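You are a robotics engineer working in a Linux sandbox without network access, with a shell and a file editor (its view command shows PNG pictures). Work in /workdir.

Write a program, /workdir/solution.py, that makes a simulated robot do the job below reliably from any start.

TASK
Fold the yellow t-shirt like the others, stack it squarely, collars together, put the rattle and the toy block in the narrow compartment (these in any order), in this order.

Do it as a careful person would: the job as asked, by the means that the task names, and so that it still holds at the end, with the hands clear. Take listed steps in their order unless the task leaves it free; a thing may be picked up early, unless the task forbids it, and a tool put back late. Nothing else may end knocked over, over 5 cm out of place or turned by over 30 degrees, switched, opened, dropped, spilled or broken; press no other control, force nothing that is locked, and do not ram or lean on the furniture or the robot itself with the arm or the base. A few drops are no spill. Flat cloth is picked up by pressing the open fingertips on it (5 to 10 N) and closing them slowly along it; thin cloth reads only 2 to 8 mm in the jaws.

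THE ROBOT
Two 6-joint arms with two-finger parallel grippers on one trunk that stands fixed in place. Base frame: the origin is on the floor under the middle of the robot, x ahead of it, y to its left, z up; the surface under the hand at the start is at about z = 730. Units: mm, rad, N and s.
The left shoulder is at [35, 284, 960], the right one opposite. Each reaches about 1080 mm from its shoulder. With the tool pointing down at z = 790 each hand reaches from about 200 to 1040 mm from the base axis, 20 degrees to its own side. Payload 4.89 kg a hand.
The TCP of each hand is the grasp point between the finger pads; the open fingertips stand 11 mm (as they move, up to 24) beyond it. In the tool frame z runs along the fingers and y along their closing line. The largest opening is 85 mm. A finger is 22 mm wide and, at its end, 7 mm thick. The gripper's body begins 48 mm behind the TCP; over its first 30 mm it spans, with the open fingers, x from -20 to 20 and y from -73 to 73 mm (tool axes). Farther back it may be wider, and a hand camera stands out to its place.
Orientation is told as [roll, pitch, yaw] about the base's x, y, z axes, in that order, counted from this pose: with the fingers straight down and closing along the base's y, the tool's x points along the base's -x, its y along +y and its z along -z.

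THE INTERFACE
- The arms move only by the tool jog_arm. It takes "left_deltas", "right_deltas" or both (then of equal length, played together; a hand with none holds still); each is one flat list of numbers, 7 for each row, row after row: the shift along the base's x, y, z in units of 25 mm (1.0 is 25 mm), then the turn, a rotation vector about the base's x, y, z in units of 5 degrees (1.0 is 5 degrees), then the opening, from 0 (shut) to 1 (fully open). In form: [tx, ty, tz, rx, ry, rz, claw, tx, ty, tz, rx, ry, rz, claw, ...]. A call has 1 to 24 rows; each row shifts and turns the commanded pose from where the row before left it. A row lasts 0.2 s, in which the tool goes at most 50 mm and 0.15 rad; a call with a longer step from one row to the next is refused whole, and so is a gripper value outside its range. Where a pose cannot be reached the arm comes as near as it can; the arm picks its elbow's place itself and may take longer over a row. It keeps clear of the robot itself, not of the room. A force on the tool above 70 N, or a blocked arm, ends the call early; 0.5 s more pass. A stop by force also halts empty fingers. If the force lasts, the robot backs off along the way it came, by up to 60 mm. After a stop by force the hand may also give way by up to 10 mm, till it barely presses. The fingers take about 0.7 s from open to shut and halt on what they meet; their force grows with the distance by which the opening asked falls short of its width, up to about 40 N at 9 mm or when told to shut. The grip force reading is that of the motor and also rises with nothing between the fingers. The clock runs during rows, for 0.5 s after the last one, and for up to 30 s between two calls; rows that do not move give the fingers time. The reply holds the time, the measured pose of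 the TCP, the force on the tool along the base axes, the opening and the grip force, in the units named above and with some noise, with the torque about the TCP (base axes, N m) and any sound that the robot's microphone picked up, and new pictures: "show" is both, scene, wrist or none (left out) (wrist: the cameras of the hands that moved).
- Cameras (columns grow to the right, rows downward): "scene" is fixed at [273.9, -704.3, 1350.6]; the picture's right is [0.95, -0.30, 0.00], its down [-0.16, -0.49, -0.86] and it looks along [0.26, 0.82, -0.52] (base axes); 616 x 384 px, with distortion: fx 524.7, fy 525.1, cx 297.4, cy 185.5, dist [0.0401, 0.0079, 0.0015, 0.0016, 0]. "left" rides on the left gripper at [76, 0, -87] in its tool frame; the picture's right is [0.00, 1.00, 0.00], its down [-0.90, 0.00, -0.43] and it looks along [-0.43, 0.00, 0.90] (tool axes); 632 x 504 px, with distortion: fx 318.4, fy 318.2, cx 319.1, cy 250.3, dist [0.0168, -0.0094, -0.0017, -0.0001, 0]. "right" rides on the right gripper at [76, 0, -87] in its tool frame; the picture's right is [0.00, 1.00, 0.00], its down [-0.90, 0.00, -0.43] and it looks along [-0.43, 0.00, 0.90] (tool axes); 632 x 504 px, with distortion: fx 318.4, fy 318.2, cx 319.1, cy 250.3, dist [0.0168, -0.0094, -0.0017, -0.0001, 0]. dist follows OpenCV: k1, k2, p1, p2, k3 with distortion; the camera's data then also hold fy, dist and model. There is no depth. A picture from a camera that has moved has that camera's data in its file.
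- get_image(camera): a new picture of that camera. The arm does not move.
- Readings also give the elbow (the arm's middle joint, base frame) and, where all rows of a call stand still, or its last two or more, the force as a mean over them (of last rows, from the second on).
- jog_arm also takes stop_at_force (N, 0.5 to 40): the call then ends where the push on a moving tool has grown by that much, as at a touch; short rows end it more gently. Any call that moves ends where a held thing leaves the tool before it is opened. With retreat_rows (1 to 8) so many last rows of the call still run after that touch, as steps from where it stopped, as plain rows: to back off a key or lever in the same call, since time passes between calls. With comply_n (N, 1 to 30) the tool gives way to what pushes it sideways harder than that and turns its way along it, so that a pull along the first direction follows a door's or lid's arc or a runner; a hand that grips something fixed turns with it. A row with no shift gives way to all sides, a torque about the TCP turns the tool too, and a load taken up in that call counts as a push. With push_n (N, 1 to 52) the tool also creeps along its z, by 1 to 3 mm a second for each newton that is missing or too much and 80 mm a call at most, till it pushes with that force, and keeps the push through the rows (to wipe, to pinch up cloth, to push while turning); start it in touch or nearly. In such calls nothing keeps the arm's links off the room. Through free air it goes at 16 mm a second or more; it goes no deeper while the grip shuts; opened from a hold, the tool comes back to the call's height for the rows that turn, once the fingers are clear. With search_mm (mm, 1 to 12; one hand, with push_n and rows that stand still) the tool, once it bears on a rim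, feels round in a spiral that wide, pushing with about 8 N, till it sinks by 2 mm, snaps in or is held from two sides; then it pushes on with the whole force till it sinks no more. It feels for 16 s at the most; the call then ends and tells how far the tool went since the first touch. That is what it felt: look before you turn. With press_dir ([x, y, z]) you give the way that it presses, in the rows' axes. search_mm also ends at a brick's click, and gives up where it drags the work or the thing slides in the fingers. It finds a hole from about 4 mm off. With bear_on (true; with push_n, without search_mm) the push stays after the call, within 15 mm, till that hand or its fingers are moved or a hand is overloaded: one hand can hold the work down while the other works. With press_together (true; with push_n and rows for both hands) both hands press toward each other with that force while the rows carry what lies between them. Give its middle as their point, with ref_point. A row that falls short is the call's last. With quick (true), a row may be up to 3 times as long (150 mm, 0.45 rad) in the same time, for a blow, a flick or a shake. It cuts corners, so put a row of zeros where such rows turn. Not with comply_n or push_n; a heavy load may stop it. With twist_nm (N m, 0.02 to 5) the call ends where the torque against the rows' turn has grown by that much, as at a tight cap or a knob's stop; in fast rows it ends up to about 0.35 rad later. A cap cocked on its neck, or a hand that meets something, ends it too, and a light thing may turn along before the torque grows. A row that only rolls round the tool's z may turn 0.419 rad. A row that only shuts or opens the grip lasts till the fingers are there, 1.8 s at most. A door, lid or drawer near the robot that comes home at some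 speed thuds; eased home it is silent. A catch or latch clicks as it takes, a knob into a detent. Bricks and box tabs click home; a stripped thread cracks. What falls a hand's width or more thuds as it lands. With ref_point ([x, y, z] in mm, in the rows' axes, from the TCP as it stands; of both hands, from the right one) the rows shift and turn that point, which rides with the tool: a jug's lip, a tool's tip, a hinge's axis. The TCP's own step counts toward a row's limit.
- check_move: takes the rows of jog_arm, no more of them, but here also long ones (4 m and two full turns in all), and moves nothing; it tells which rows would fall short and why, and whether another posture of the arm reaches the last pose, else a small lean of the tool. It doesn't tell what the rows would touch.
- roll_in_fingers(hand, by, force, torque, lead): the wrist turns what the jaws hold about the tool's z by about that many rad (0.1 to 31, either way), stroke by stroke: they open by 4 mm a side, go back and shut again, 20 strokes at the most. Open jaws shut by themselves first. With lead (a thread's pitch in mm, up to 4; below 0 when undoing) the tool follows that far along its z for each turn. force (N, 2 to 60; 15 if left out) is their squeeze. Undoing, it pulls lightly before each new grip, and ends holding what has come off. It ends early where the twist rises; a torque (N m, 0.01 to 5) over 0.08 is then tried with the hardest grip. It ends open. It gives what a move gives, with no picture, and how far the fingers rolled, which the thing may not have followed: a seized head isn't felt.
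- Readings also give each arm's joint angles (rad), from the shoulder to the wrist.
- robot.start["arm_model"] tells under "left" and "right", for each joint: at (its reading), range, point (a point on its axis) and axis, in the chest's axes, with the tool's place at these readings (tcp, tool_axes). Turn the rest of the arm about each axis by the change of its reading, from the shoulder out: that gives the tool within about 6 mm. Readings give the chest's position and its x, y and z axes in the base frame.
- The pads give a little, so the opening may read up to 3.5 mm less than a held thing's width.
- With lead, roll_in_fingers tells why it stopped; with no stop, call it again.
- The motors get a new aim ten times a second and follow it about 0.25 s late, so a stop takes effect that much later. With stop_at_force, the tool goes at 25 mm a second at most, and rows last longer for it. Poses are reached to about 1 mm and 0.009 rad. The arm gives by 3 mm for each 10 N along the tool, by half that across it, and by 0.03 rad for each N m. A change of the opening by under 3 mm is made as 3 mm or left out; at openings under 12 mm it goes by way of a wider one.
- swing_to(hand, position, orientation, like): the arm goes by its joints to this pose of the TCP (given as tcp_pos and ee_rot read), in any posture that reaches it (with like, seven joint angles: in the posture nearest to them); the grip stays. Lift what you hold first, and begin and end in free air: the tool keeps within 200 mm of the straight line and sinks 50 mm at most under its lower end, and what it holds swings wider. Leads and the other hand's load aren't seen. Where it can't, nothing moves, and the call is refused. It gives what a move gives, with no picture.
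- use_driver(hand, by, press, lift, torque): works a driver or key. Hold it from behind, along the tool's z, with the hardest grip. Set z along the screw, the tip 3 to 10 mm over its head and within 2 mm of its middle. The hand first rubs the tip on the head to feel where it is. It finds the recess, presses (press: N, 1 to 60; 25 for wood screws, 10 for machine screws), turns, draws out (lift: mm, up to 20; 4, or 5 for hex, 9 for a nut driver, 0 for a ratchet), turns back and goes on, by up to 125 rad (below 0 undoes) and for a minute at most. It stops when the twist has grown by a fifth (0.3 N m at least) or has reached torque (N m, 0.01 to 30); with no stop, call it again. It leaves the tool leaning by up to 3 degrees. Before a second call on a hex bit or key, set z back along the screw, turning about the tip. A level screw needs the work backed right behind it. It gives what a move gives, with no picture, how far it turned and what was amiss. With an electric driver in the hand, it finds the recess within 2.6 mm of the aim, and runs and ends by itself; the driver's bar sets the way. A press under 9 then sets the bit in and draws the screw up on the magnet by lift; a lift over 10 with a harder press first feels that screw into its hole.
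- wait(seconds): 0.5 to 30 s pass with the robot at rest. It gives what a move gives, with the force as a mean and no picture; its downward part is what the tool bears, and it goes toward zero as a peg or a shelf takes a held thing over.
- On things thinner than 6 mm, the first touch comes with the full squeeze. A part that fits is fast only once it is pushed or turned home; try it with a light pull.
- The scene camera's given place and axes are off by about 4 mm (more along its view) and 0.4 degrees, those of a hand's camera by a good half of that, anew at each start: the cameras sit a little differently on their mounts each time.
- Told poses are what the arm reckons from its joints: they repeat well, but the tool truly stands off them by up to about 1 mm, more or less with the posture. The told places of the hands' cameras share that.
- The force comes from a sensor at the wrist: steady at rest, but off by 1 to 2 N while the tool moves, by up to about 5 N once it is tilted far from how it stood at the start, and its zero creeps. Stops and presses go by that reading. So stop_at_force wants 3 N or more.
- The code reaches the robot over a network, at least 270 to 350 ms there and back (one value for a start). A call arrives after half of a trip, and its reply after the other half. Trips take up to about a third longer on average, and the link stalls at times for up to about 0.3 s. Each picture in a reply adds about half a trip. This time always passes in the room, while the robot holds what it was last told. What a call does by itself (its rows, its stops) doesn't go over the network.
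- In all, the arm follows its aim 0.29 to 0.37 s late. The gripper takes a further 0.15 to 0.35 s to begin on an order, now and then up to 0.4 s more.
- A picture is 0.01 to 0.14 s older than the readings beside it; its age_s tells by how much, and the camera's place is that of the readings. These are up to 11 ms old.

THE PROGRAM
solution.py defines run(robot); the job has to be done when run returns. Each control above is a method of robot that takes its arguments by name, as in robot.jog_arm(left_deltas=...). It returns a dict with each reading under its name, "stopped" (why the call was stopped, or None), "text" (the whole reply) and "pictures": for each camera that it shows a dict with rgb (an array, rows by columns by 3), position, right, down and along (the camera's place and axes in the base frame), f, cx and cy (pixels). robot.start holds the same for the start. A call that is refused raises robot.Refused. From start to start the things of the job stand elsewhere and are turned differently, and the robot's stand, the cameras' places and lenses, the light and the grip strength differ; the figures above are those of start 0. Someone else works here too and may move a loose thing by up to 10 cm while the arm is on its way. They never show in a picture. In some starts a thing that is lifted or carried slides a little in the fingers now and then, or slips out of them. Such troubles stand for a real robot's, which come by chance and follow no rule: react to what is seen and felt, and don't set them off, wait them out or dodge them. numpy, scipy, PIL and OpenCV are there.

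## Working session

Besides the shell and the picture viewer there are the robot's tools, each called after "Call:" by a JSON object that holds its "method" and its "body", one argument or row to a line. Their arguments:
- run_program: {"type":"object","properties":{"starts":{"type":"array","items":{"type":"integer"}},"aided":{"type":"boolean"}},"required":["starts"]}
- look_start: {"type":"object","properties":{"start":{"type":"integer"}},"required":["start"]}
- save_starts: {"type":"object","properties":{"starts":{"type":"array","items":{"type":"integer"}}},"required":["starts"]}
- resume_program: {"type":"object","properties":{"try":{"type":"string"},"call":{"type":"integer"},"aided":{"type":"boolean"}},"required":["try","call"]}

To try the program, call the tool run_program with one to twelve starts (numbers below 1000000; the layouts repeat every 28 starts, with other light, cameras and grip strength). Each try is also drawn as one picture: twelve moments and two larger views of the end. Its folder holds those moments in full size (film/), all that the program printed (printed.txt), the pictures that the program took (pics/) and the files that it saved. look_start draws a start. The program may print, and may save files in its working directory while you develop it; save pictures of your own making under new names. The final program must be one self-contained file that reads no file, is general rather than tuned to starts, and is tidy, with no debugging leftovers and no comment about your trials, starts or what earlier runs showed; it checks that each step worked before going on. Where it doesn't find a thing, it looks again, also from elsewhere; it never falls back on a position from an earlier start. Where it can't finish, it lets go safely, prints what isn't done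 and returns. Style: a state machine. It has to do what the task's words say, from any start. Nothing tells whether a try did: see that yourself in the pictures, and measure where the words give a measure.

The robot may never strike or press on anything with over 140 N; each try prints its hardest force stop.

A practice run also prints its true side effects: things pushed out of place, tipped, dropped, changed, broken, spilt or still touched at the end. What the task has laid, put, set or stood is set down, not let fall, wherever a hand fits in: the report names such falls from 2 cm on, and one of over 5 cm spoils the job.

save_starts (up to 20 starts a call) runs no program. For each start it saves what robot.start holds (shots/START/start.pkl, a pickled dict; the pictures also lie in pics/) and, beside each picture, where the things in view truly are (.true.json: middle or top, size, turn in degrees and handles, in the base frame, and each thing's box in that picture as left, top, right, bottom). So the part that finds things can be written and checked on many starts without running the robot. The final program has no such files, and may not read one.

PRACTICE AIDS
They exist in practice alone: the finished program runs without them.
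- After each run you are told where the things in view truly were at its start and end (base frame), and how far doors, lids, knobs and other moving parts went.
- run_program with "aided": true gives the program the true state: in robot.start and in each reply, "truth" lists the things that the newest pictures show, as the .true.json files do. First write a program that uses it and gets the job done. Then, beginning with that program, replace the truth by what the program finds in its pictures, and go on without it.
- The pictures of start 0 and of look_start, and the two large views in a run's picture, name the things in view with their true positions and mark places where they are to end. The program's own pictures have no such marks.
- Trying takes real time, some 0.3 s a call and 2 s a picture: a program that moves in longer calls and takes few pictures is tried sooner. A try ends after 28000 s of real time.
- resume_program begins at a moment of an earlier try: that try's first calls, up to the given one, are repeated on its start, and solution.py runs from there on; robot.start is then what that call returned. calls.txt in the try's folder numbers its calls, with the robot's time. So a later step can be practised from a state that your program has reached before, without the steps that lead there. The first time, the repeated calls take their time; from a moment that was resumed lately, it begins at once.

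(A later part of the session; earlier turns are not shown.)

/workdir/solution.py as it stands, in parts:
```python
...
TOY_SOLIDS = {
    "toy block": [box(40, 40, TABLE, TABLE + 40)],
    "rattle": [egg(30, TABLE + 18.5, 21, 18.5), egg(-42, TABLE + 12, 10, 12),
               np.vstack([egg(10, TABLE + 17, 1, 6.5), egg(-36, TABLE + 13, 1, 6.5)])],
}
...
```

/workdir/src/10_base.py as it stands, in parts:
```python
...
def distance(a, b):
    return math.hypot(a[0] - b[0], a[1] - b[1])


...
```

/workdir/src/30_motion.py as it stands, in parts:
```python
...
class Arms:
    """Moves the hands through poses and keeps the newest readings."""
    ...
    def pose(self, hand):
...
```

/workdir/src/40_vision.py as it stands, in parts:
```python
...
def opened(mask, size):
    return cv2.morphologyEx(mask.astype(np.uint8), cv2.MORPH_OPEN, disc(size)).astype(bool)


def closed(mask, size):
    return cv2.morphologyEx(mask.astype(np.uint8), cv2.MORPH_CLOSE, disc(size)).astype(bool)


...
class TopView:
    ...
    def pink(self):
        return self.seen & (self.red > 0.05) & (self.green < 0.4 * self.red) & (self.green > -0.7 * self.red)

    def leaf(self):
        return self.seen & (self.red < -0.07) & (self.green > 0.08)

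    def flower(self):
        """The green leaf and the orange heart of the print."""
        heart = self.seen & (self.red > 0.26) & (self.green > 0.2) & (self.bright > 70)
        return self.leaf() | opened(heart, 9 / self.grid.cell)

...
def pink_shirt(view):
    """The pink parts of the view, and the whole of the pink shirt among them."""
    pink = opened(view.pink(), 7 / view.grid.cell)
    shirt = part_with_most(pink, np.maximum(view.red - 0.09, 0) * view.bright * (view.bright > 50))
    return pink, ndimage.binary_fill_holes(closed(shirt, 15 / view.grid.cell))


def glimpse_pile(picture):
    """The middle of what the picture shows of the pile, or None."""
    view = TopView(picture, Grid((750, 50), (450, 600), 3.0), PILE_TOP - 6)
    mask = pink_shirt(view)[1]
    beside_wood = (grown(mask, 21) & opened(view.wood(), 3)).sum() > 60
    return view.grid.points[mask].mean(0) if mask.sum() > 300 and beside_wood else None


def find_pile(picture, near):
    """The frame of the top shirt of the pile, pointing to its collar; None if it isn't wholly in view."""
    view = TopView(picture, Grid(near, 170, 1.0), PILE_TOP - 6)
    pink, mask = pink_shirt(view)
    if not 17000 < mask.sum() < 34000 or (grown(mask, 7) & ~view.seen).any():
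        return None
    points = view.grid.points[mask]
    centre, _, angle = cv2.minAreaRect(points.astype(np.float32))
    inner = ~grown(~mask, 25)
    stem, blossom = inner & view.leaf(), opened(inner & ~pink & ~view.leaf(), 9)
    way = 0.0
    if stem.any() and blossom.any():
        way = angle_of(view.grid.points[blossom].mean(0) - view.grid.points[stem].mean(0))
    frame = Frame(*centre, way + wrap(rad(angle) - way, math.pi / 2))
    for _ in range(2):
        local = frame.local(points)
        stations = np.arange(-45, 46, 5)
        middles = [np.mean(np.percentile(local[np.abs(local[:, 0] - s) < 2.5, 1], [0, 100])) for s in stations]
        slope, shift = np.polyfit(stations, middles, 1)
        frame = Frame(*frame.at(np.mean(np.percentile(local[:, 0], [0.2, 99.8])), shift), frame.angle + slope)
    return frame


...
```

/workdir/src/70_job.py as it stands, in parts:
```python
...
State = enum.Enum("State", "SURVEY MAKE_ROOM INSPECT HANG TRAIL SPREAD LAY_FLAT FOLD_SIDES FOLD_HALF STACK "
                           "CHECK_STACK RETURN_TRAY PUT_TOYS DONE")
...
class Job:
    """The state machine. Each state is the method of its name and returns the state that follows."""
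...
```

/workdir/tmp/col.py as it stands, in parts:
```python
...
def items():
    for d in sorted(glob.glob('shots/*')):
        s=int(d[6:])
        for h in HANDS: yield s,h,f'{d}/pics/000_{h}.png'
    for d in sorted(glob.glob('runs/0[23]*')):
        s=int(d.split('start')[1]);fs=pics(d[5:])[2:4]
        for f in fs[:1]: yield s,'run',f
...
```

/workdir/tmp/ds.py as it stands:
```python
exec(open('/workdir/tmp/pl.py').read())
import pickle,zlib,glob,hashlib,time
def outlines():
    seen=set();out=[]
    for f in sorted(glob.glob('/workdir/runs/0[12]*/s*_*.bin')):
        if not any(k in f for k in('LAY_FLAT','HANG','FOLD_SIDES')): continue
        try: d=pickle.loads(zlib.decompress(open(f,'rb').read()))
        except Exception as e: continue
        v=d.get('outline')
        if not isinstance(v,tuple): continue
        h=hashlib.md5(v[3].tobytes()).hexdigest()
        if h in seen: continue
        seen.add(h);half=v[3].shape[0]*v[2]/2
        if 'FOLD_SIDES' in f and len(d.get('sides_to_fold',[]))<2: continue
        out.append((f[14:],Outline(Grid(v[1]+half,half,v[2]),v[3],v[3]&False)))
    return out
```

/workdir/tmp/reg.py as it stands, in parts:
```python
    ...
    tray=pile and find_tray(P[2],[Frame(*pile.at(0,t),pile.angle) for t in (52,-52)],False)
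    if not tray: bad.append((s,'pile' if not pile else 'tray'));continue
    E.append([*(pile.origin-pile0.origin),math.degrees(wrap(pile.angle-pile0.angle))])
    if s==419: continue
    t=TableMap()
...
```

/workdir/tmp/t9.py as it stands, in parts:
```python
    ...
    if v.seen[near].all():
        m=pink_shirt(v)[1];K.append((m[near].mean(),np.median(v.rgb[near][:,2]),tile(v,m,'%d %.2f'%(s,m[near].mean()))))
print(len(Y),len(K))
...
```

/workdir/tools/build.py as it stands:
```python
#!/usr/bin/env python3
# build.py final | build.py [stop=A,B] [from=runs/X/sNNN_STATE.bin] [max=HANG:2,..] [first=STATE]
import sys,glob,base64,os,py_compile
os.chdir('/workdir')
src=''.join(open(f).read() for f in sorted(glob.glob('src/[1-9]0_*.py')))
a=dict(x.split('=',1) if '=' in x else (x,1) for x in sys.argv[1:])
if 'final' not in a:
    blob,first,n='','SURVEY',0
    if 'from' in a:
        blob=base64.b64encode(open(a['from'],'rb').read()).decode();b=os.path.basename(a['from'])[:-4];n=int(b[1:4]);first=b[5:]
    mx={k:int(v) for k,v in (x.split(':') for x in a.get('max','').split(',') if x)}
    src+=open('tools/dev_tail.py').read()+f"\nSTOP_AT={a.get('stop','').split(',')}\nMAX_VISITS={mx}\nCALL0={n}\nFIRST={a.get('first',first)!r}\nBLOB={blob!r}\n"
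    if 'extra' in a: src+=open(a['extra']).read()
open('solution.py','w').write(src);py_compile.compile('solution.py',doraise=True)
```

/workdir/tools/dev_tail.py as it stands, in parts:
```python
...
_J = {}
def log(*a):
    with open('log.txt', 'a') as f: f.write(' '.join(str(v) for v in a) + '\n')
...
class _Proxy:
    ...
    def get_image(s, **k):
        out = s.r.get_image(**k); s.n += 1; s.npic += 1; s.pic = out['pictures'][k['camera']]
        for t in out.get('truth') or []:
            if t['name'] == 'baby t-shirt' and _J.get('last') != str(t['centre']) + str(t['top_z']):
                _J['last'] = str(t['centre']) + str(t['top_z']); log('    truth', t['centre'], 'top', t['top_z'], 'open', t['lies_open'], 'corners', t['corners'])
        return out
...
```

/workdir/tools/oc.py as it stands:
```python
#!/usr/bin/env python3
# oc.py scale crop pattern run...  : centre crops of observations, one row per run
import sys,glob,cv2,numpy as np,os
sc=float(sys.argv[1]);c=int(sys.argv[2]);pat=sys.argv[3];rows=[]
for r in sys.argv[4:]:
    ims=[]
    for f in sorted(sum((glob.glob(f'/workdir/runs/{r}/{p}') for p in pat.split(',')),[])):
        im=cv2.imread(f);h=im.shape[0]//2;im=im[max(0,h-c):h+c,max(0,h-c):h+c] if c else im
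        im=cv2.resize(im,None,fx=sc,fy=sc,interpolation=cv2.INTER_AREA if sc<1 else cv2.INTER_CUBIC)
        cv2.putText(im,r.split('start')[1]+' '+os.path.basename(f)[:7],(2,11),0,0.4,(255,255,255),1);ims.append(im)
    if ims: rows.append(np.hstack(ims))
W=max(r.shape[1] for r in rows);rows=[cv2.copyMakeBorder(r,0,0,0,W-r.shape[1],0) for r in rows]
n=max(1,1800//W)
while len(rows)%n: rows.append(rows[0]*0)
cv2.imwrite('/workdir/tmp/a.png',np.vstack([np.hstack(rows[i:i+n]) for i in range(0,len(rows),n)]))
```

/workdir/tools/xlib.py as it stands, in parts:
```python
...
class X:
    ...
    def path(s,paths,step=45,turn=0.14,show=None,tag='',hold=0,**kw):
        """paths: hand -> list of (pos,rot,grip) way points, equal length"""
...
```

View /workdir/tmp/a.png

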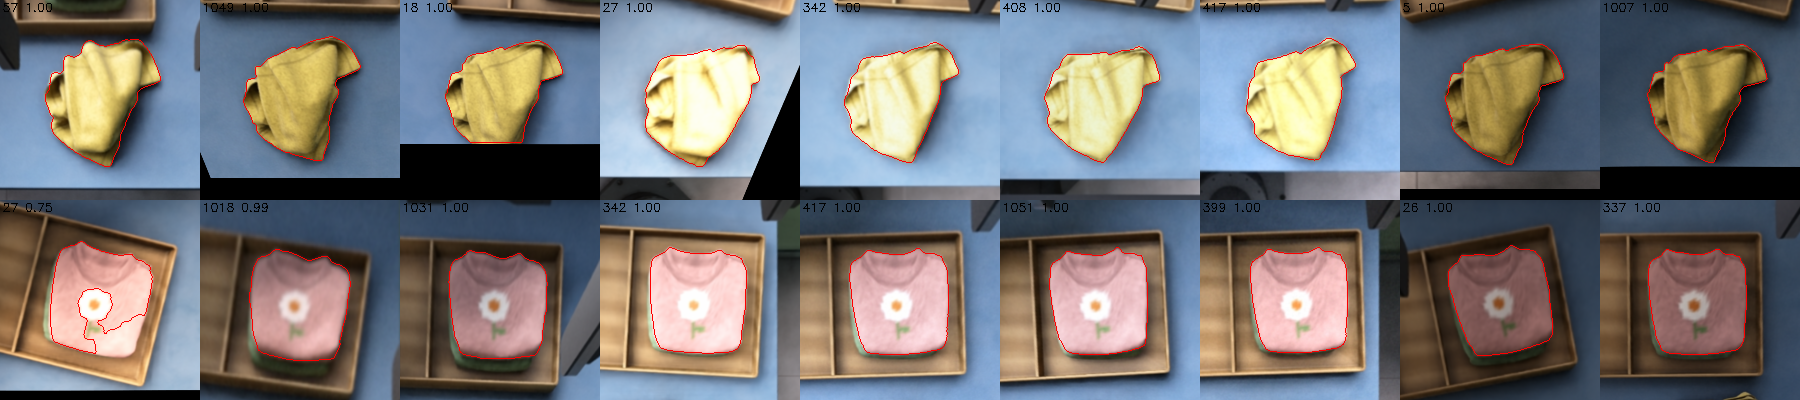

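```bash
cd /workdir; cat > tmp/c4.py <<'E'
import sys;sys.path.insert(0,'tools');from ed import *
sub('40','''        return self.seen & (self.red > 0.05) & (self.green < 0.4 * self.red) & (self.green > -0.7 * self.red)
''','''        burnt = (self.rgb[..., 0] > 240) & (self.red > -0.004) & (np.abs(self.green - 0.01) < 0.05)
        return self.seen & (burnt | (self.red > 0.05) & (self.green < 0.4 * self.red) & (self.green > -0.7 * self.red))
''')
sub('40','''    stem, blossom = inner & view.leaf(), opened(inner & ~pink & ~view.leaf(), 9)
''','''    stem, blossom = inner & view.leaf(), inner & view.flower() & ~view.leaf()
''')
sub('40','''    pink, mask = pink_shirt(view)
''','''    mask = pink_shirt(view)
''')
sub('40','mask = pink_shirt(view)[1]','mask = pink_shirt(view)')
sub('40','''    """The pink parts of the view, and the whole of the pink shirt among them."""
''','')
sub('40','''    return pink, ndimage.binary_fill_holes(closed(shirt''','''    return ndimage.binary_fill_holes(closed(shirt''')
sub('40','np.maximum(view.red - 0.09, 0) * view.bright','np.maximum(view.red - 0.06, 0) * view.bright')
E
python3 tmp/c4.py; sed -i 's/pink_shirt(v)\[1\]/pink_shirt(v)/' tmp/t9.py; sed -i "s/if not tray: bad/if not tray and d[5:8]=='028': continue\n    if not tray: bad/; s/if s==419: continue/if s==419 or os.environ.get('PILE'): continue/" tmp/reg.py; (PILE=1 python3 tmp/reg.py none blue warm > tmp/r1.txt 2>&1 &  PILE=1 python3 tmp/reg.py mag dark bright > tmp/r2.txt 2>&1; wait); cat tmp/r1.txt tmp/r2.txt; python3 tmp/t9.py
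```

```text
none 39 pile err [-2.9 -0.9  1.5] [1.5 1.4 0.4] [6.4 3.2 2.6] []
blue 39 pile err [-2.8 -0.9  1.5] [1.5 1.9 2.7] [ 6.3  5.7 10.3] []
warm 39 pile err [-2.9 -1.   1.5] [1.5 1.3 0.4] [6.3 3.2 2.7] [(342, 'pile')]
mag 39 pile err [-2.9 -0.8  1.5] [1.5 1.4 0.4] [6.3 3.2 2.6] []
dark 39 pile err [-2.9 -0.9  1.5] [1.5 1.4 0.5] [6.4 3.2 3.2] []
bright 39 pile err [-2.9 -0.8  1.6] [1.5 1.5 1.1] [6.4 3.5 7.6] [(419, 'pile')]
83 112
```

View /workdir/tmp/a.png

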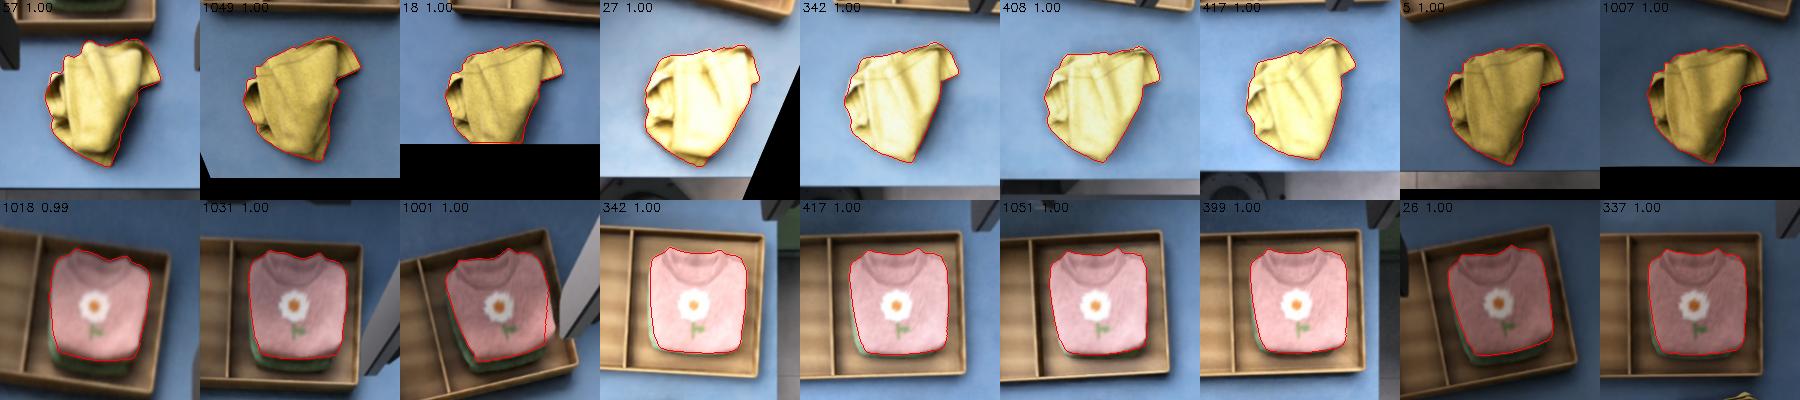

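```bash
cd /workdir; R=$(cd runs; ls -d 030*); tools/oc.py 0.62 150 'o*fold_sides.png,o*stack.png' $R; cp tmp/a.png tmp/b.png; tools/oc.py 0.68 0 'vL*.png,vF*.png' $R; for r in $R; do echo $r $(sed -n '/== CHECK_STACK/,$p' runs/$r/log.txt | grep -E "truth|pat " | sed -E 's/.*(top [0-9]+).*/\1/; s/ *pat.* ([0-9]+) y.*/p\1/' | head -9 | tr '\n' ' ') "|" $(grep -c "== LAY_FLAT" runs/$r/log.txt) $(grep -A1 "== FOLD_HALF" runs/$r/log.txt | grep squared); done
```

```text
030_start393 top 810 top 810 top 810 | 1 squared (F(686 4 -3) 361.1 163.2)
030_start399 top 812 | 1 squared (F(482 164 -2) 348.3 158.7)
030_start404 top 814 p808 p806 p808 p811 p809 p806 top 809 | 1 squared (F(538 175 1) 353.3 169.0)
030_start407 top 807 p809 p806 p809 p811 p810 p808 top 802 | 1 squared (F(490 -124 2) 348.3 151.6)
030_start408 top 810 top 810 | 1 squared (F(392 -34 -0) 350.2 160.8)
030_start410 top 812 p808 p805 p809 p810 p810 p806 top 807 | 1 squared (F(534 40 -1) 357.3 169.0)
030_start412 top 808 | 1 squared (F(388 114 -1) 352.1 156.4)
030_start414 top 809 | 3 squared (F(395 168 -3) 354.6 163.6)
030_start415 top 809 | 1 squared (F(588 0 -1) 351.7 160.8)
030_start417 top 809 top 809 | 1 squared (F(586 -17 -2) 353.8 156.0)
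030_start418 top 815 top 814 | 1 squared (F(586 117 17) 357.0 154.0)
030_start419 | 0
```

View /workdir/tmp/b.png

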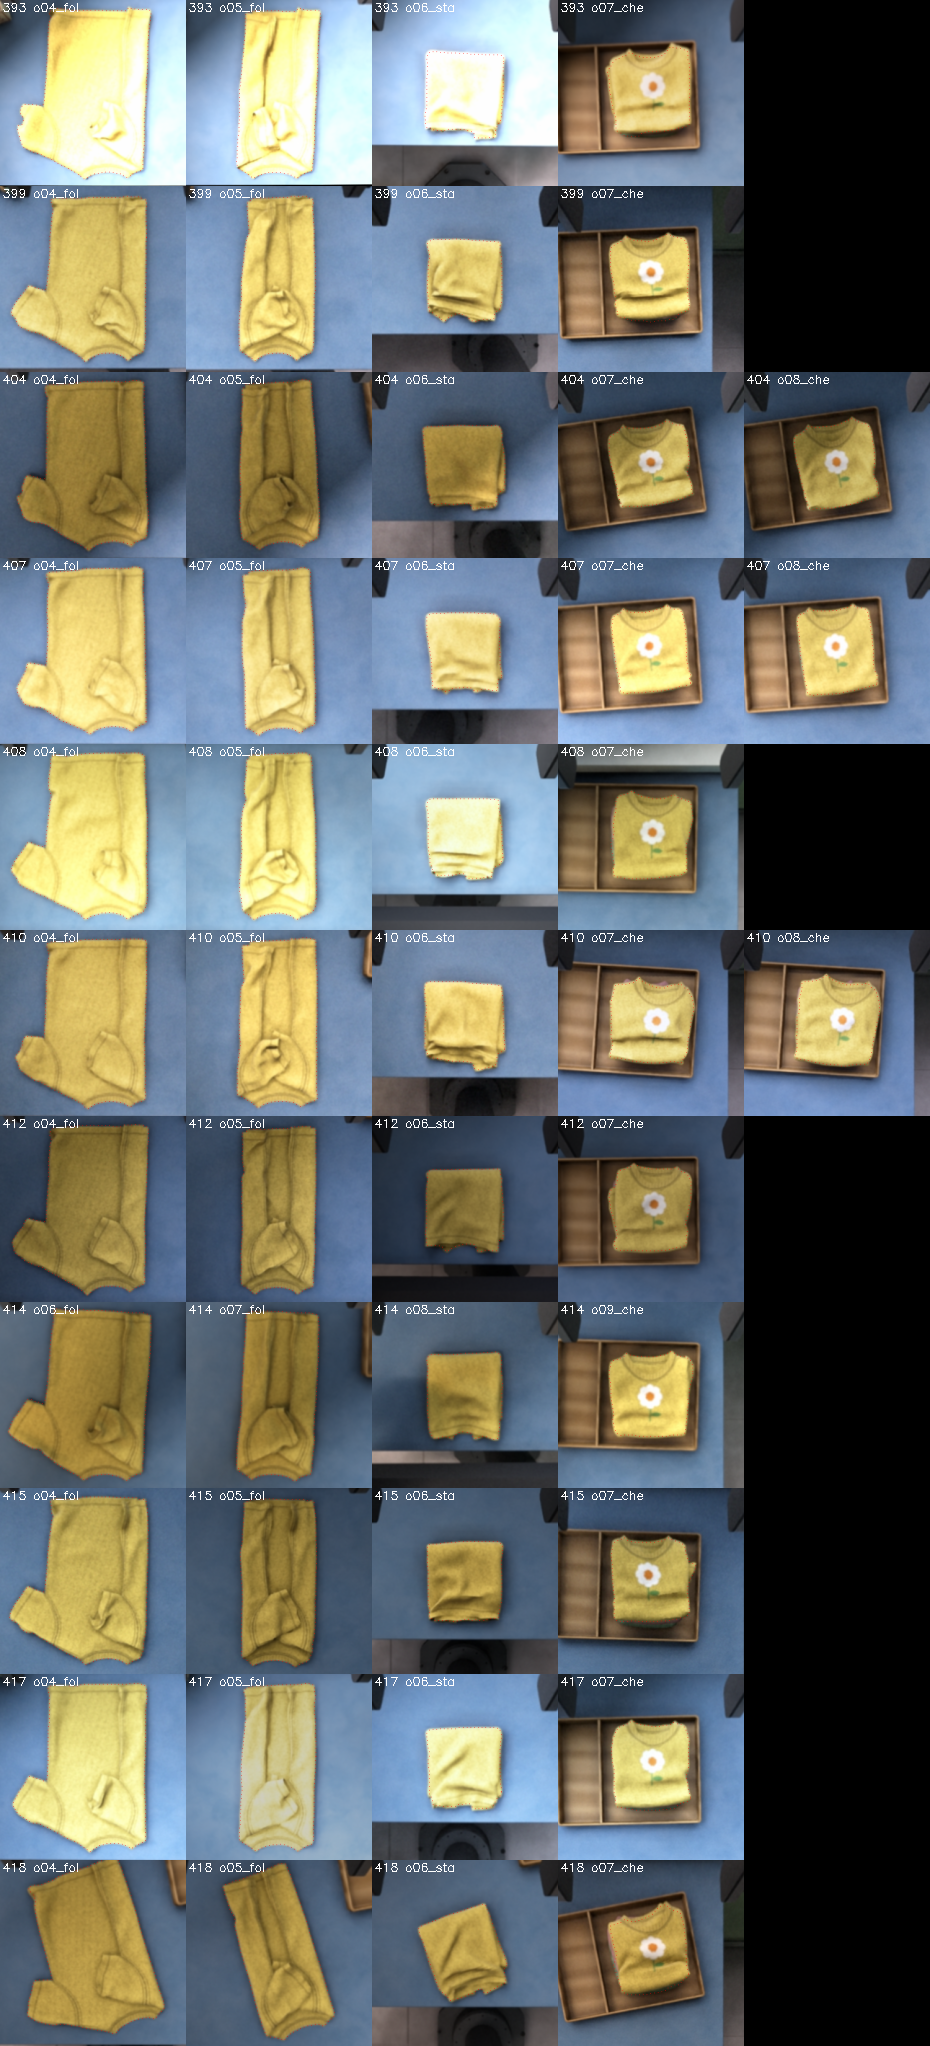

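View /workdir/tmp/a.png

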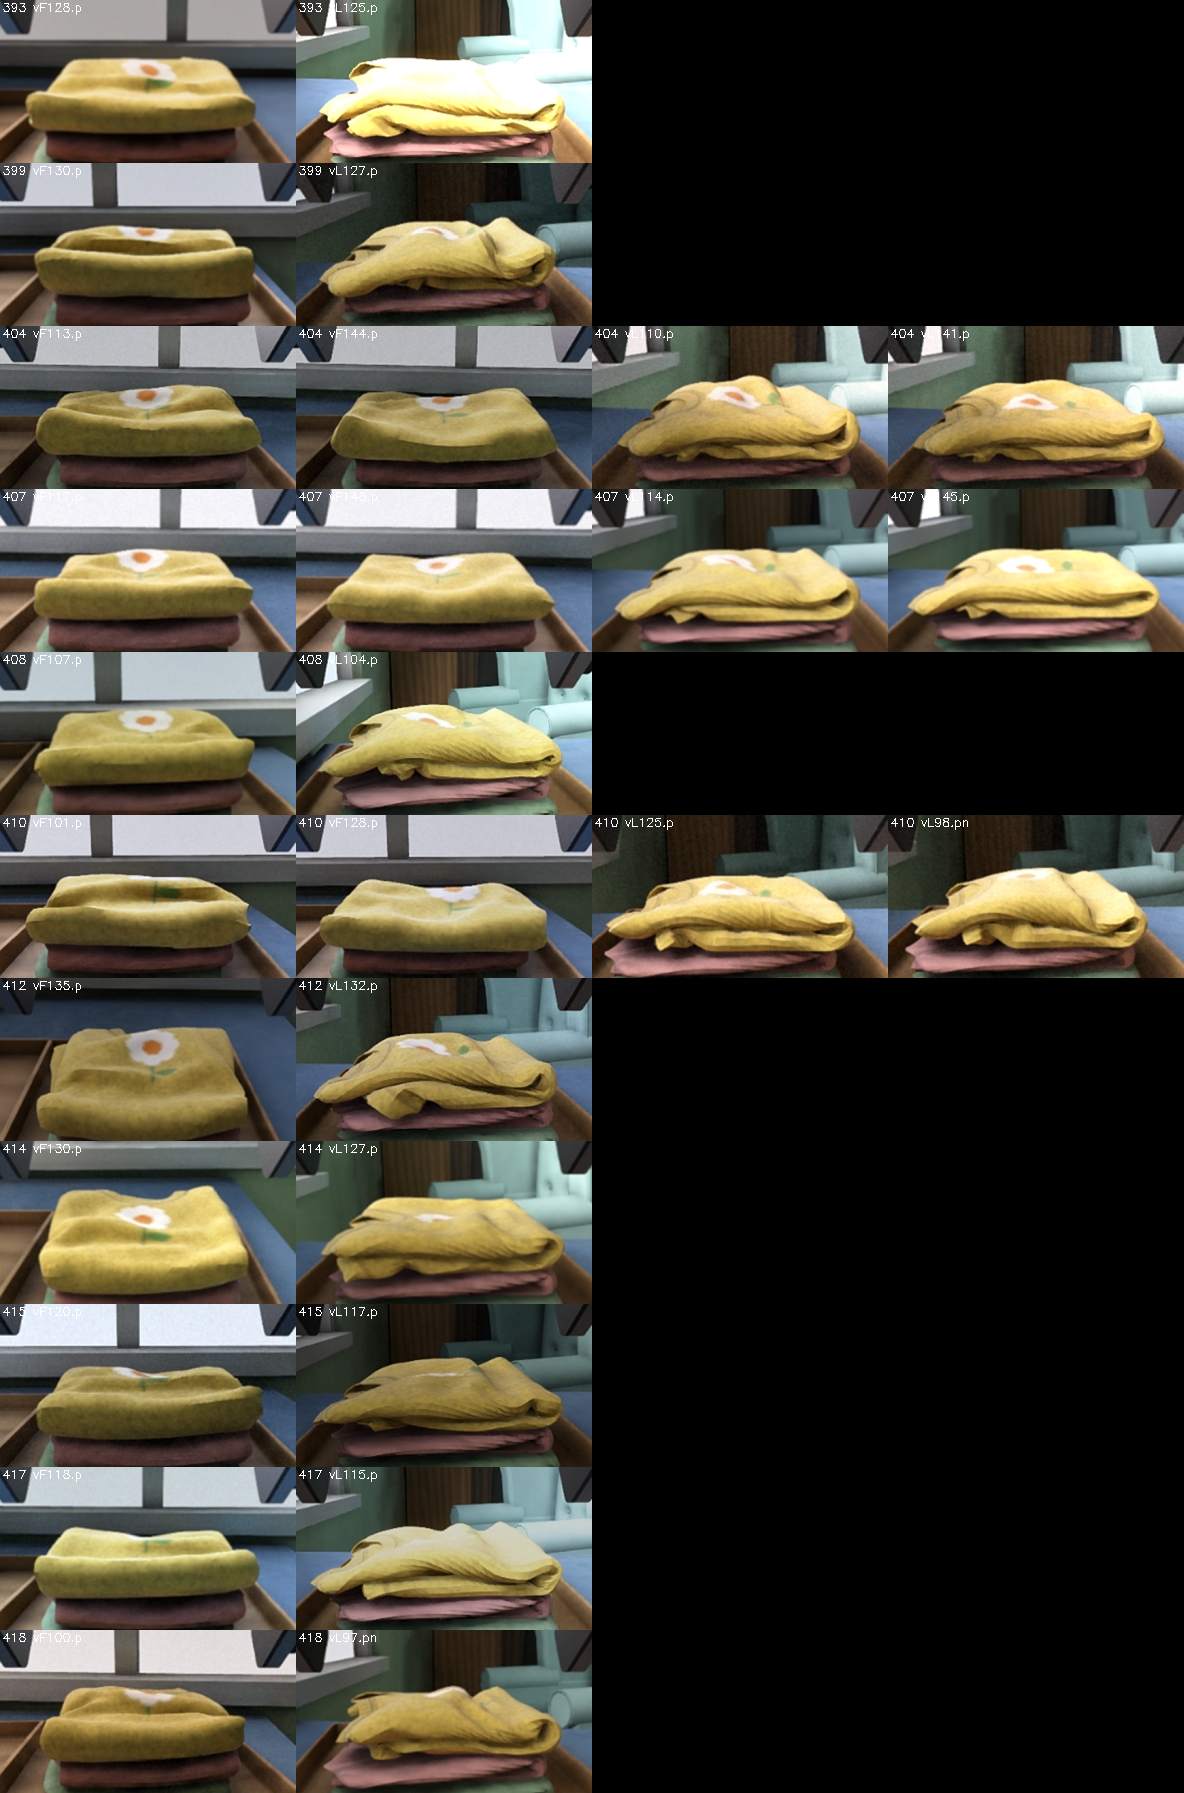

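```bash
cd /workdir; grep -E "==|shoulders|whole|!!" runs/030_start414/log.txt | sed -n '5,22p' | cut -c1-100 | tr '\n' ';'; cat > tmp/e5.py <<'E'
Job.make_room=lambda self: State.PUT_TOYS
_c0=Arms.carry
def _snap(arms,h,tag):
    out=_J['robot'].get_image(camera=h);p=arms.pose(h)
    for t in out.get('truth') or []:
        if t['name'] in TOY_SOLIDS and distance(t['centre'],p)<60: log('    HELD',tag,'t=%.1f'%out['clock'],t['name'],'rel',(np.array(t['centre'])-p[:3]).round(),'tilt',t.get('tilt'),'foot',t.get('foot_top_z'),'w%.1f'%out[h+'_gripper_width'],'F%.1f'%out[h+'_gripper_force'])
    _J['k']=_J.get('k',0)+1;cv2.imwrite('h%02d_%s.png'%(_J['k'],tag),out['pictures'][h]['rgb'][130:450,160:480,::-1])
def _c1(self,paths,pace=35.0,rest=0):
    (h,(lifted,over)),=paths.items()
    _snap(self,h,'grip');_c0(self,{h:[lifted]},pace);_snap(self,h,'lift')
    _c0(self,{h:[(lifted+over)/2]},pace);_snap(self,h,'mid');_c0(self,{h:[over]},pace);_snap(self,h,'over')
Arms.carry=_c1
E
tools/build.py max=SURVEY:2,PUT_TOYS:5 extra=tmp/e5.py
```

```text
== HANG call 26 t=59 real 58;== SPREAD call 32 t=84 real 169;== INSPECT call 41 t=107 real 305;    shoulders  (4.3 F(325 317 -30));    whole  (44.9 F(276 237 -12));== LAY_FLAT call 44 t=113 real 312;== INSPECT call 52 t=139 real 414;    shoulders  (3.8 F(209 179 -0));    whole  (5.3 F(218 176 -1));== LAY_FLAT call 55 t=146 real 423;== INSPECT call 63 t=171 real 505;    shoulders  (2.9 F(213 176 1));    whole  (5.3 F(220 174 -1));== LAY_FLAT call 66 t=178 real 512;== INSPECT call 74 t=212 real 637;    shoulders  (2.8 F(209 178 -1));    whole  (4.9 F(216 176 -3));== FOLD_SIDES call 77 t=219 real 646;
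```

Call:
{"method": "run_program", "body": {
  "starts": [393,417,419,410],
  "aided": true
}}

```text
start 393: the program crashed; ended at 58 s after 26 calls; force stops 0; side effects: toy block is still touched; picture: runs/034_start393/film.png
truly, at the start (base frame, mm): baby t-shirt middle [628.0, -180.0, 753.0], its own corners (two of the hem, then the upper outer ends) [[680.0, -128.0, 765.0], [672.0, -279.0, 732.0], [531.0, -189.0, 731.0], [664.0, -107.0, 757.0]], the middle of its top edge [678.0, -117.0, 732.0], 25% lying open; rattle middle [1045.0, 66.0, 748.0], turned -5.0 degrees; narrow compartment top [864.0, 0.0, 735.0], turned -89.0 degrees; toy block middle [849.0, 222.0, 750.0], turned 108.0 degrees; folded baby t-shirt middle [869.0, -162.0, 765.0], turned -88.0 degrees; folded baby t-shirt middle [865.0, -159.0, 745.0], turned -91.0 degrees; napkin middle [613.0, 548.0, 748.0], its own corners [[639.0, 569.0, 731.0], [676.0, 503.0, 769.0], [611.0, 511.0, 781.0], [596.0, 637.0, 731.0]], 15% lying open; gift tray middle [865.0, -110.0, 743.0], turned -89.0 degrees
truly, at the end (base frame, mm): baby t-shirt middle [628.0, -180.0, 753.0], its own corners (two of the hem, then the upper outer ends) [[680.0, -128.0, 765.0], [672.0, -279.0, 732.0], [531.0, -189.0, 731.0], [664.0, -107.0, 757.0]], the middle of its top edge [678.0, -117.0, 732.0], 25% lying open; rattle middle [1045.0, 66.0, 748.0], turned -5.0 degrees; narrow compartment top [864.0, 0.0, 735.0], turned -89.0 degrees; toy block middle [850.0, 221.0, 750.0], turned 108.0 degrees; square plate middle [850.0, 540.0, 738.0], turned -90.0 degrees; gift tray middle [865.0, -110.0, 743.0], turned -89.0 degrees; folded baby t-shirt middle [865.0, -159.0, 745.0], turned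 -91.0 degrees; folded baby t-shirt middle [869.0, -162.0, 765.0], turned -88.0 degrees; napkin middle [613.0, 548.0, 748.0], its own corners [[639.0, 569.0, 731.0], [676.0, 503.0, 769.0], [611.0, 511.0, 781.0], [596.0, 637.0, 731.0]], 15% lying open
Traceback (most recent call last):
  File "solution.py", line 1673, in run
    try: job.run(State[FIRST])
         ~~~~~~~^^^^^^^^^^^^^^
  File "solution.py", line 1073, in run
    state, self.misses = getattr(self, state.name.lower())(), 0
                         ~~~~~~~~~~~~~~~~~~~~~~~~~~~~~~~~~^^
  File "solution.py", line 1647, in g
    try: out = f(self)
               ~^^^^^^
  File "solution.py", line 1338, in put_toys
    if not self.move_toy(name, spot, ways, TRAY_FLOOR):
           ~~~~~~~~~~~~~^^^^^^^^^^^^^^^^^^^^^^^^^^^^^^
  File "solution.py", line 1291, in move_toy
    self.arms.carry({hand: [lifted, over]}, pace=30)
    ~~~~~~~~~~~~~~~^^^^^^^^^^^^^^^^^^^^^^^^^^^^^^^^^
  File "solution.py", line 1707, in _c1
    _snap(self,h,'grip');_c0(self,{h:[lifted]},pace);_snap(self,h,'lift')
    ~~~~~^^^^^^^^^^^^^^^
  File "solution.py", line 1703, in _snap
    if t['name'] in TOY_SOLIDS and distance(t['centre'],p)<60: log('    HELD',tag,'t=%.1f'%out['clock'],t['name'],'rel',(np.array(t['centre'])-p[:3]).round(),'tilt',t.get('tilt'),'foot',t.get('foot_top_z'),'w%.1f'%out[h+'_gripper_width'],'F%.1f'%out[h+'_gripper_force'])
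                                                                                           ~~~^^^^^^^^^
KeyError: 'clock'

start 417: the program crashed; ended at 56 s after 26 calls; force stops 0; side effects: toy block is still touched; picture: runs/034_start417/film.png
truly, at the start (base frame, mm): baby t-shirt middle [508.0, -112.0, 753.0], its own corners (two of the hem, then the upper outer ends) [[550.0, -51.0, 765.0], [568.0, -202.0, 732.0], [414.0, -136.0, 731.0], [531.0, -34.0, 757.0]], the middle of its top edge [546.0, -41.0, 732.0], 25% lying open; rattle middle [891.0, 237.0, 748.0], turned -4.0 degrees; narrow compartment top [779.0, 10.0, 735.0], turned -88.0 degrees; toy block middle [791.0, 188.0, 750.0], turned -10.0 degrees; folded baby t-shirt middle [788.0, -151.0, 765.0], turned -87.0 degrees; folded baby t-shirt middle [785.0, -147.0, 745.0], turned -89.0 degrees; gift tray middle [783.0, -100.0, 743.0], turned -88.0 degrees; napkin middle [513.0, 598.0, 748.0], its own corners [[539.0, 619.0, 731.0], [576.0, 553.0, 769.0], [511.0, 561.0, 781.0], [496.0, 687.0, 731.0]], 15% lying open; square plate middle [750.0, 590.0, 738.0], turned -90.0 degrees
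truly, at the end (base frame, mm): baby t-shirt middle [508.0, -112.0, 753.0], its own corners (two of the hem, then the upper outer ends) [[550.0, -51.0, 765.0], [568.0, -202.0, 732.0], [414.0, -136.0, 731.0], [531.0, -34.0, 757.0]], the middle of its top edge [546.0, -41.0, 732.0], 25% lying open; rattle middle [891.0, 237.0, 748.0], turned -4.0 degrees; narrow compartment top [779.0, 10.0, 735.0], turned -88.0 degrees; toy block middle [791.0, 186.0, 750.0], turned -10.0 degrees; gift tray middle [783.0, -100.0, 743.0], turned -88.0 degrees; folded baby t-shirt middle [785.0, -147.0, 745.0], turned -89.0 degrees; folded baby t-shirt middle [788.0, -151.0, 765.0], turned -87.0 degrees; square plate middle [750.0, 590.0, 738.0], turned -90.0 degrees
Traceback (most recent call last):
  File "solution.py", line 1673, in run
    try: job.run(State[FIRST])
         ~~~~~~~^^^^^^^^^^^^^^
  File "solution.py", line 1073, in run
    state, self.misses = getattr(self, state.name.lower())(), 0
                         ~~~~~~~~~~~~~~~~~~~~~~~~~~~~~~~~~^^
  File "solution.py", line 1647, in g
    try: out = f(self)
               ~^^^^^^
  File "solution.py", line 1338, in put_toys
    if not self.move_toy(name, spot, ways, TRAY_FLOOR):
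           ~~~~~~~~~~~~~^^^^^^^^^^^^^^^^^^^^^^^^^^^^^^
  File "solution.py", line 1291, in move_toy
    self.arms.carry({hand: [lifted, over]}, pace=30)
    ~~~~~~~~~~~~~~~^^^^^^^^^^^^^^^^^^^^^^^^^^^^^^^^^
  File "solution.py", line 1707, in _c1
    _snap(self,h,'grip');_c0(self,{h:[lifted]},pace);_snap(self,h,'lift')
    ~~~~~^^^^^^^^^^^^^^^
  File "solution.py", line 1703, in _snap
    if t['name'] in TOY_SOLIDS and distance(t['centre'],p)<60: log('    HELD',tag,'t=%.1f'%out['clock'],t['name'],'rel',(np.array(t['centre'])-p[:3]).round(),'tilt',t.get('tilt'),'foot',t.get('foot_top_z'),'w%.1f'%out[h+'_gripper_width'],'F%.1f'%out[h+'_gripper_force'])
                                                                                           ~~~^^^^^^^^^
KeyError: 'clock'

start 419: the program crashed; ended at 45 s after 23 calls; force stops 0; side effects: toy block is still touched; picture: runs/034_start419/film.png
truly, at the start (base frame, mm): baby t-shirt middle [411.0, 226.0, 753.0], its own corners (two of the hem, then the upper outer ends) [[465.0, 277.0, 765.0], [451.0, 126.0, 732.0], [313.0, 222.0, 731.0], [450.0, 298.0, 757.0]], the middle of its top edge [463.0, 288.0, 732.0], 25% lying open; rattle middle [708.0, 533.0, 748.0], turned -30.0 degrees; narrow compartment top [722.0, 319.0, 735.0], turned -104.0 degrees; toy block middle [807.0, 583.0, 750.0], turned 111.0 degrees; folded baby t-shirt middle [687.0, 162.0, 765.0], turned -103.0 degrees; folded baby t-shirt middle [683.0, 158.0, 745.0], turned -105.0 degrees; gift tray middle [696.0, 213.0, 743.0], turned -104.0 degrees; napkin middle [414.0, 898.0, 748.0], its own corners [[439.0, 919.0, 731.0], [476.0, 853.0, 769.0], [411.0, 861.0, 781.0], [396.0, 987.0, 731.0]], 15% lying open
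truly, at the end (base frame, mm): baby t-shirt middle [411.0, 226.0, 753.0], its own corners (two of the hem, then the upper outer ends) [[465.0, 277.0, 765.0], [451.0, 126.0, 732.0], [313.0, 222.0, 731.0], [450.0, 298.0, 757.0]], the middle of its top edge [463.0, 288.0, 732.0], 25% lying open; rattle middle [708.0, 533.0, 748.0], turned -30.0 degrees; narrow compartment top [722.0, 319.0, 735.0], turned -104.0 degrees; toy block middle [807.0, 582.0, 750.0], turned 110.0 degrees; square plate middle [650.0, 890.0, 738.0], turned -90.0 degrees; gift tray middle [696.0, 213.0, 743.0], turned -104.0 degrees; leaflet middle [879.0, 990.0, 863.0], turned -90.0 degrees; folded baby t-shirt middle [683.0, 158.0, 745.0], turned -105.0 degrees; folded baby t-shirt middle [687.0, 162.0, 765.0], turned -103.0 degrees
Traceback (most recent call last):
  File "solution.py", line 1673, in run
    try: job.run(State[FIRST])
         ~~~~~~~^^^^^^^^^^^^^^
  File "solution.py", line 1073, in run
    state, self.misses = getattr(self, state.name.lower())(), 0
                         ~~~~~~~~~~~~~~~~~~~~~~~~~~~~~~~~~^^
  File "solution.py", line 1647, in g
    try: out = f(self)
               ~^^^^^^
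  File "solution.py", line 1338, in put_toys
    if not self.move_toy(name, spot, ways, TRAY_FLOOR):
           ~~~~~~~~~~~~~^^^^^^^^^^^^^^^^^^^^^^^^^^^^^^
  File "solution.py", line 1291, in move_toy
    self.arms.carry({hand: [lifted, over]}, pace=30)
    ~~~~~~~~~~~~~~~^^^^^^^^^^^^^^^^^^^^^^^^^^^^^^^^^
  File "solution.py", line 1707, in _c1
    _snap(self,h,'grip');_c0(self,{h:[lifted]},pace);_snap(self,h,'lift')
    ~~~~~^^^^^^^^^^^^^^^
  File "solution.py", line 1703, in _snap
    if t['name'] in TOY_SOLIDS and distance(t['centre'],p)<60: log('    HELD',tag,'t=%.1f'%out['clock'],t['name'],'rel',(np.array(t['centre'])-p[:3]).round(),'tilt',t.get('tilt'),'foot',t.get('foot_top_z'),'w%.1f'%out[h+'_gripper_width'],'F%.1f'%out[h+'_gripper_force'])
                                                                                           ~~~^^^^^^^^^
KeyError: 'clock'

start 410: the program crashed; ended at 92 s after 39 calls; force stops 0; side effects: rattle is still touched; picture: runs/034_start410/film.png
truly, at the start (base frame, mm): baby t-shirt middle [491.0, -214.0, 753.0], its own corners (two of the hem, then the upper outer ends) [[542.0, -160.0, 765.0], [538.0, -312.0, 732.0], [394.0, -225.0, 731.0], [525.0, -140.0, 757.0]], the middle of its top edge [539.0, -149.0, 732.0], 25% lying open; rattle middle [861.0, 56.0, 748.0], turned 16.0 degrees; narrow compartment top [749.0, -190.0, 735.0], turned -94.0 degrees; toy block middle [836.0, 171.0, 750.0], turned 3.0 degrees; folded baby t-shirt middle [741.0, -351.0, 765.0], turned -92.0 degrees; folded baby t-shirt middle [738.0, -351.0, 745.0], turned -95.0 degrees; gift tray middle [742.0, -300.0, 743.0], turned -94.0 degrees
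truly, at the end (base frame, mm): baby t-shirt middle [491.0, -214.0, 753.0], its own corners (two of the hem, then the upper outer ends) [[542.0, -160.0, 765.0], [538.0, -312.0, 732.0], [394.0, -225.0, 731.0], [525.0, -140.0, 757.0]], the middle of its top edge [539.0, -149.0, 732.0], 25% lying open; rattle middle [861.0, 56.0, 748.0], turned 16.0 degrees; narrow compartment top [749.0, -190.0, 735.0], turned -94.0 degrees; gift tray middle [742.0, -300.0, 743.0], turned -94.0 degrees; folded baby t-shirt middle [738.0, -351.0, 745.0], turned -95.0 degrees; folded baby t-shirt middle [741.0, -351.0, 765.0], turned -92.0 degrees; square plate middle [700.0, 440.0, 738.0], turned -90.0 degrees
!! PUT_TOYS the toy block was missed
Traceback (most recent call last):
  File "solution.py", line 1673, in run
    try: job.run(State[FIRST])
         ~~~~~~~^^^^^^^^^^^^^^
  File "solution.py", line 1073, in run
    state, self.misses = getattr(self, state.name.lower())(), 0
                         ~~~~~~~~~~~~~~~~~~~~~~~~~~~~~~~~~^^
  File "solution.py", line 1647, in g
    try: out = f(self)
               ~^^^^^^
  File "solution.py", line 1338, in put_toys
    if not self.move_toy(name, spot, ways, TRAY_FLOOR):
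           ~~~~~~~~~~~~~^^^^^^^^^^^^^^^^^^^^^^^^^^^^^^
  File "solution.py", line 1291, in move_toy
    self.arms.carry({hand: [lifted, over]}, pace=30)
    ~~~~~~~~~~~~~~~^^^^^^^^^^^^^^^^^^^^^^^^^^^^^^^^^
  File "solution.py", line 1707, in _c1
    _snap(self,h,'grip');_c0(self,{h:[lifted]},pace);_snap(self,h,'lift')
    ~~~~~^^^^^^^^^^^^^^^
  File "solution.py", line 1703, in _snap
    if t['name'] in TOY_SOLIDS and distance(t['centre'],p)<60: log('    HELD',tag,'t=%.1f'%out['clock'],t['name'],'rel',(np.array(t['centre'])-p[:3]).round(),'tilt',t.get('tilt'),'foot',t.get('foot_top_z'),'w%.1f'%out[h+'_gripper_width'],'F%.1f'%out[h+'_gripper_force'])
                                                                                           ~~~^^^^^^^^^
KeyError: 'clock'
```

```bash
cd /workdir; for d in runs/031*; do echo "# $d"; grep -E "HELD|!!|SOUND|TEXT" $d/log.txt | cut -c1-170; done
```

```text
# runs/031*grep: runs/031*/log.txt: No such file or directory
```

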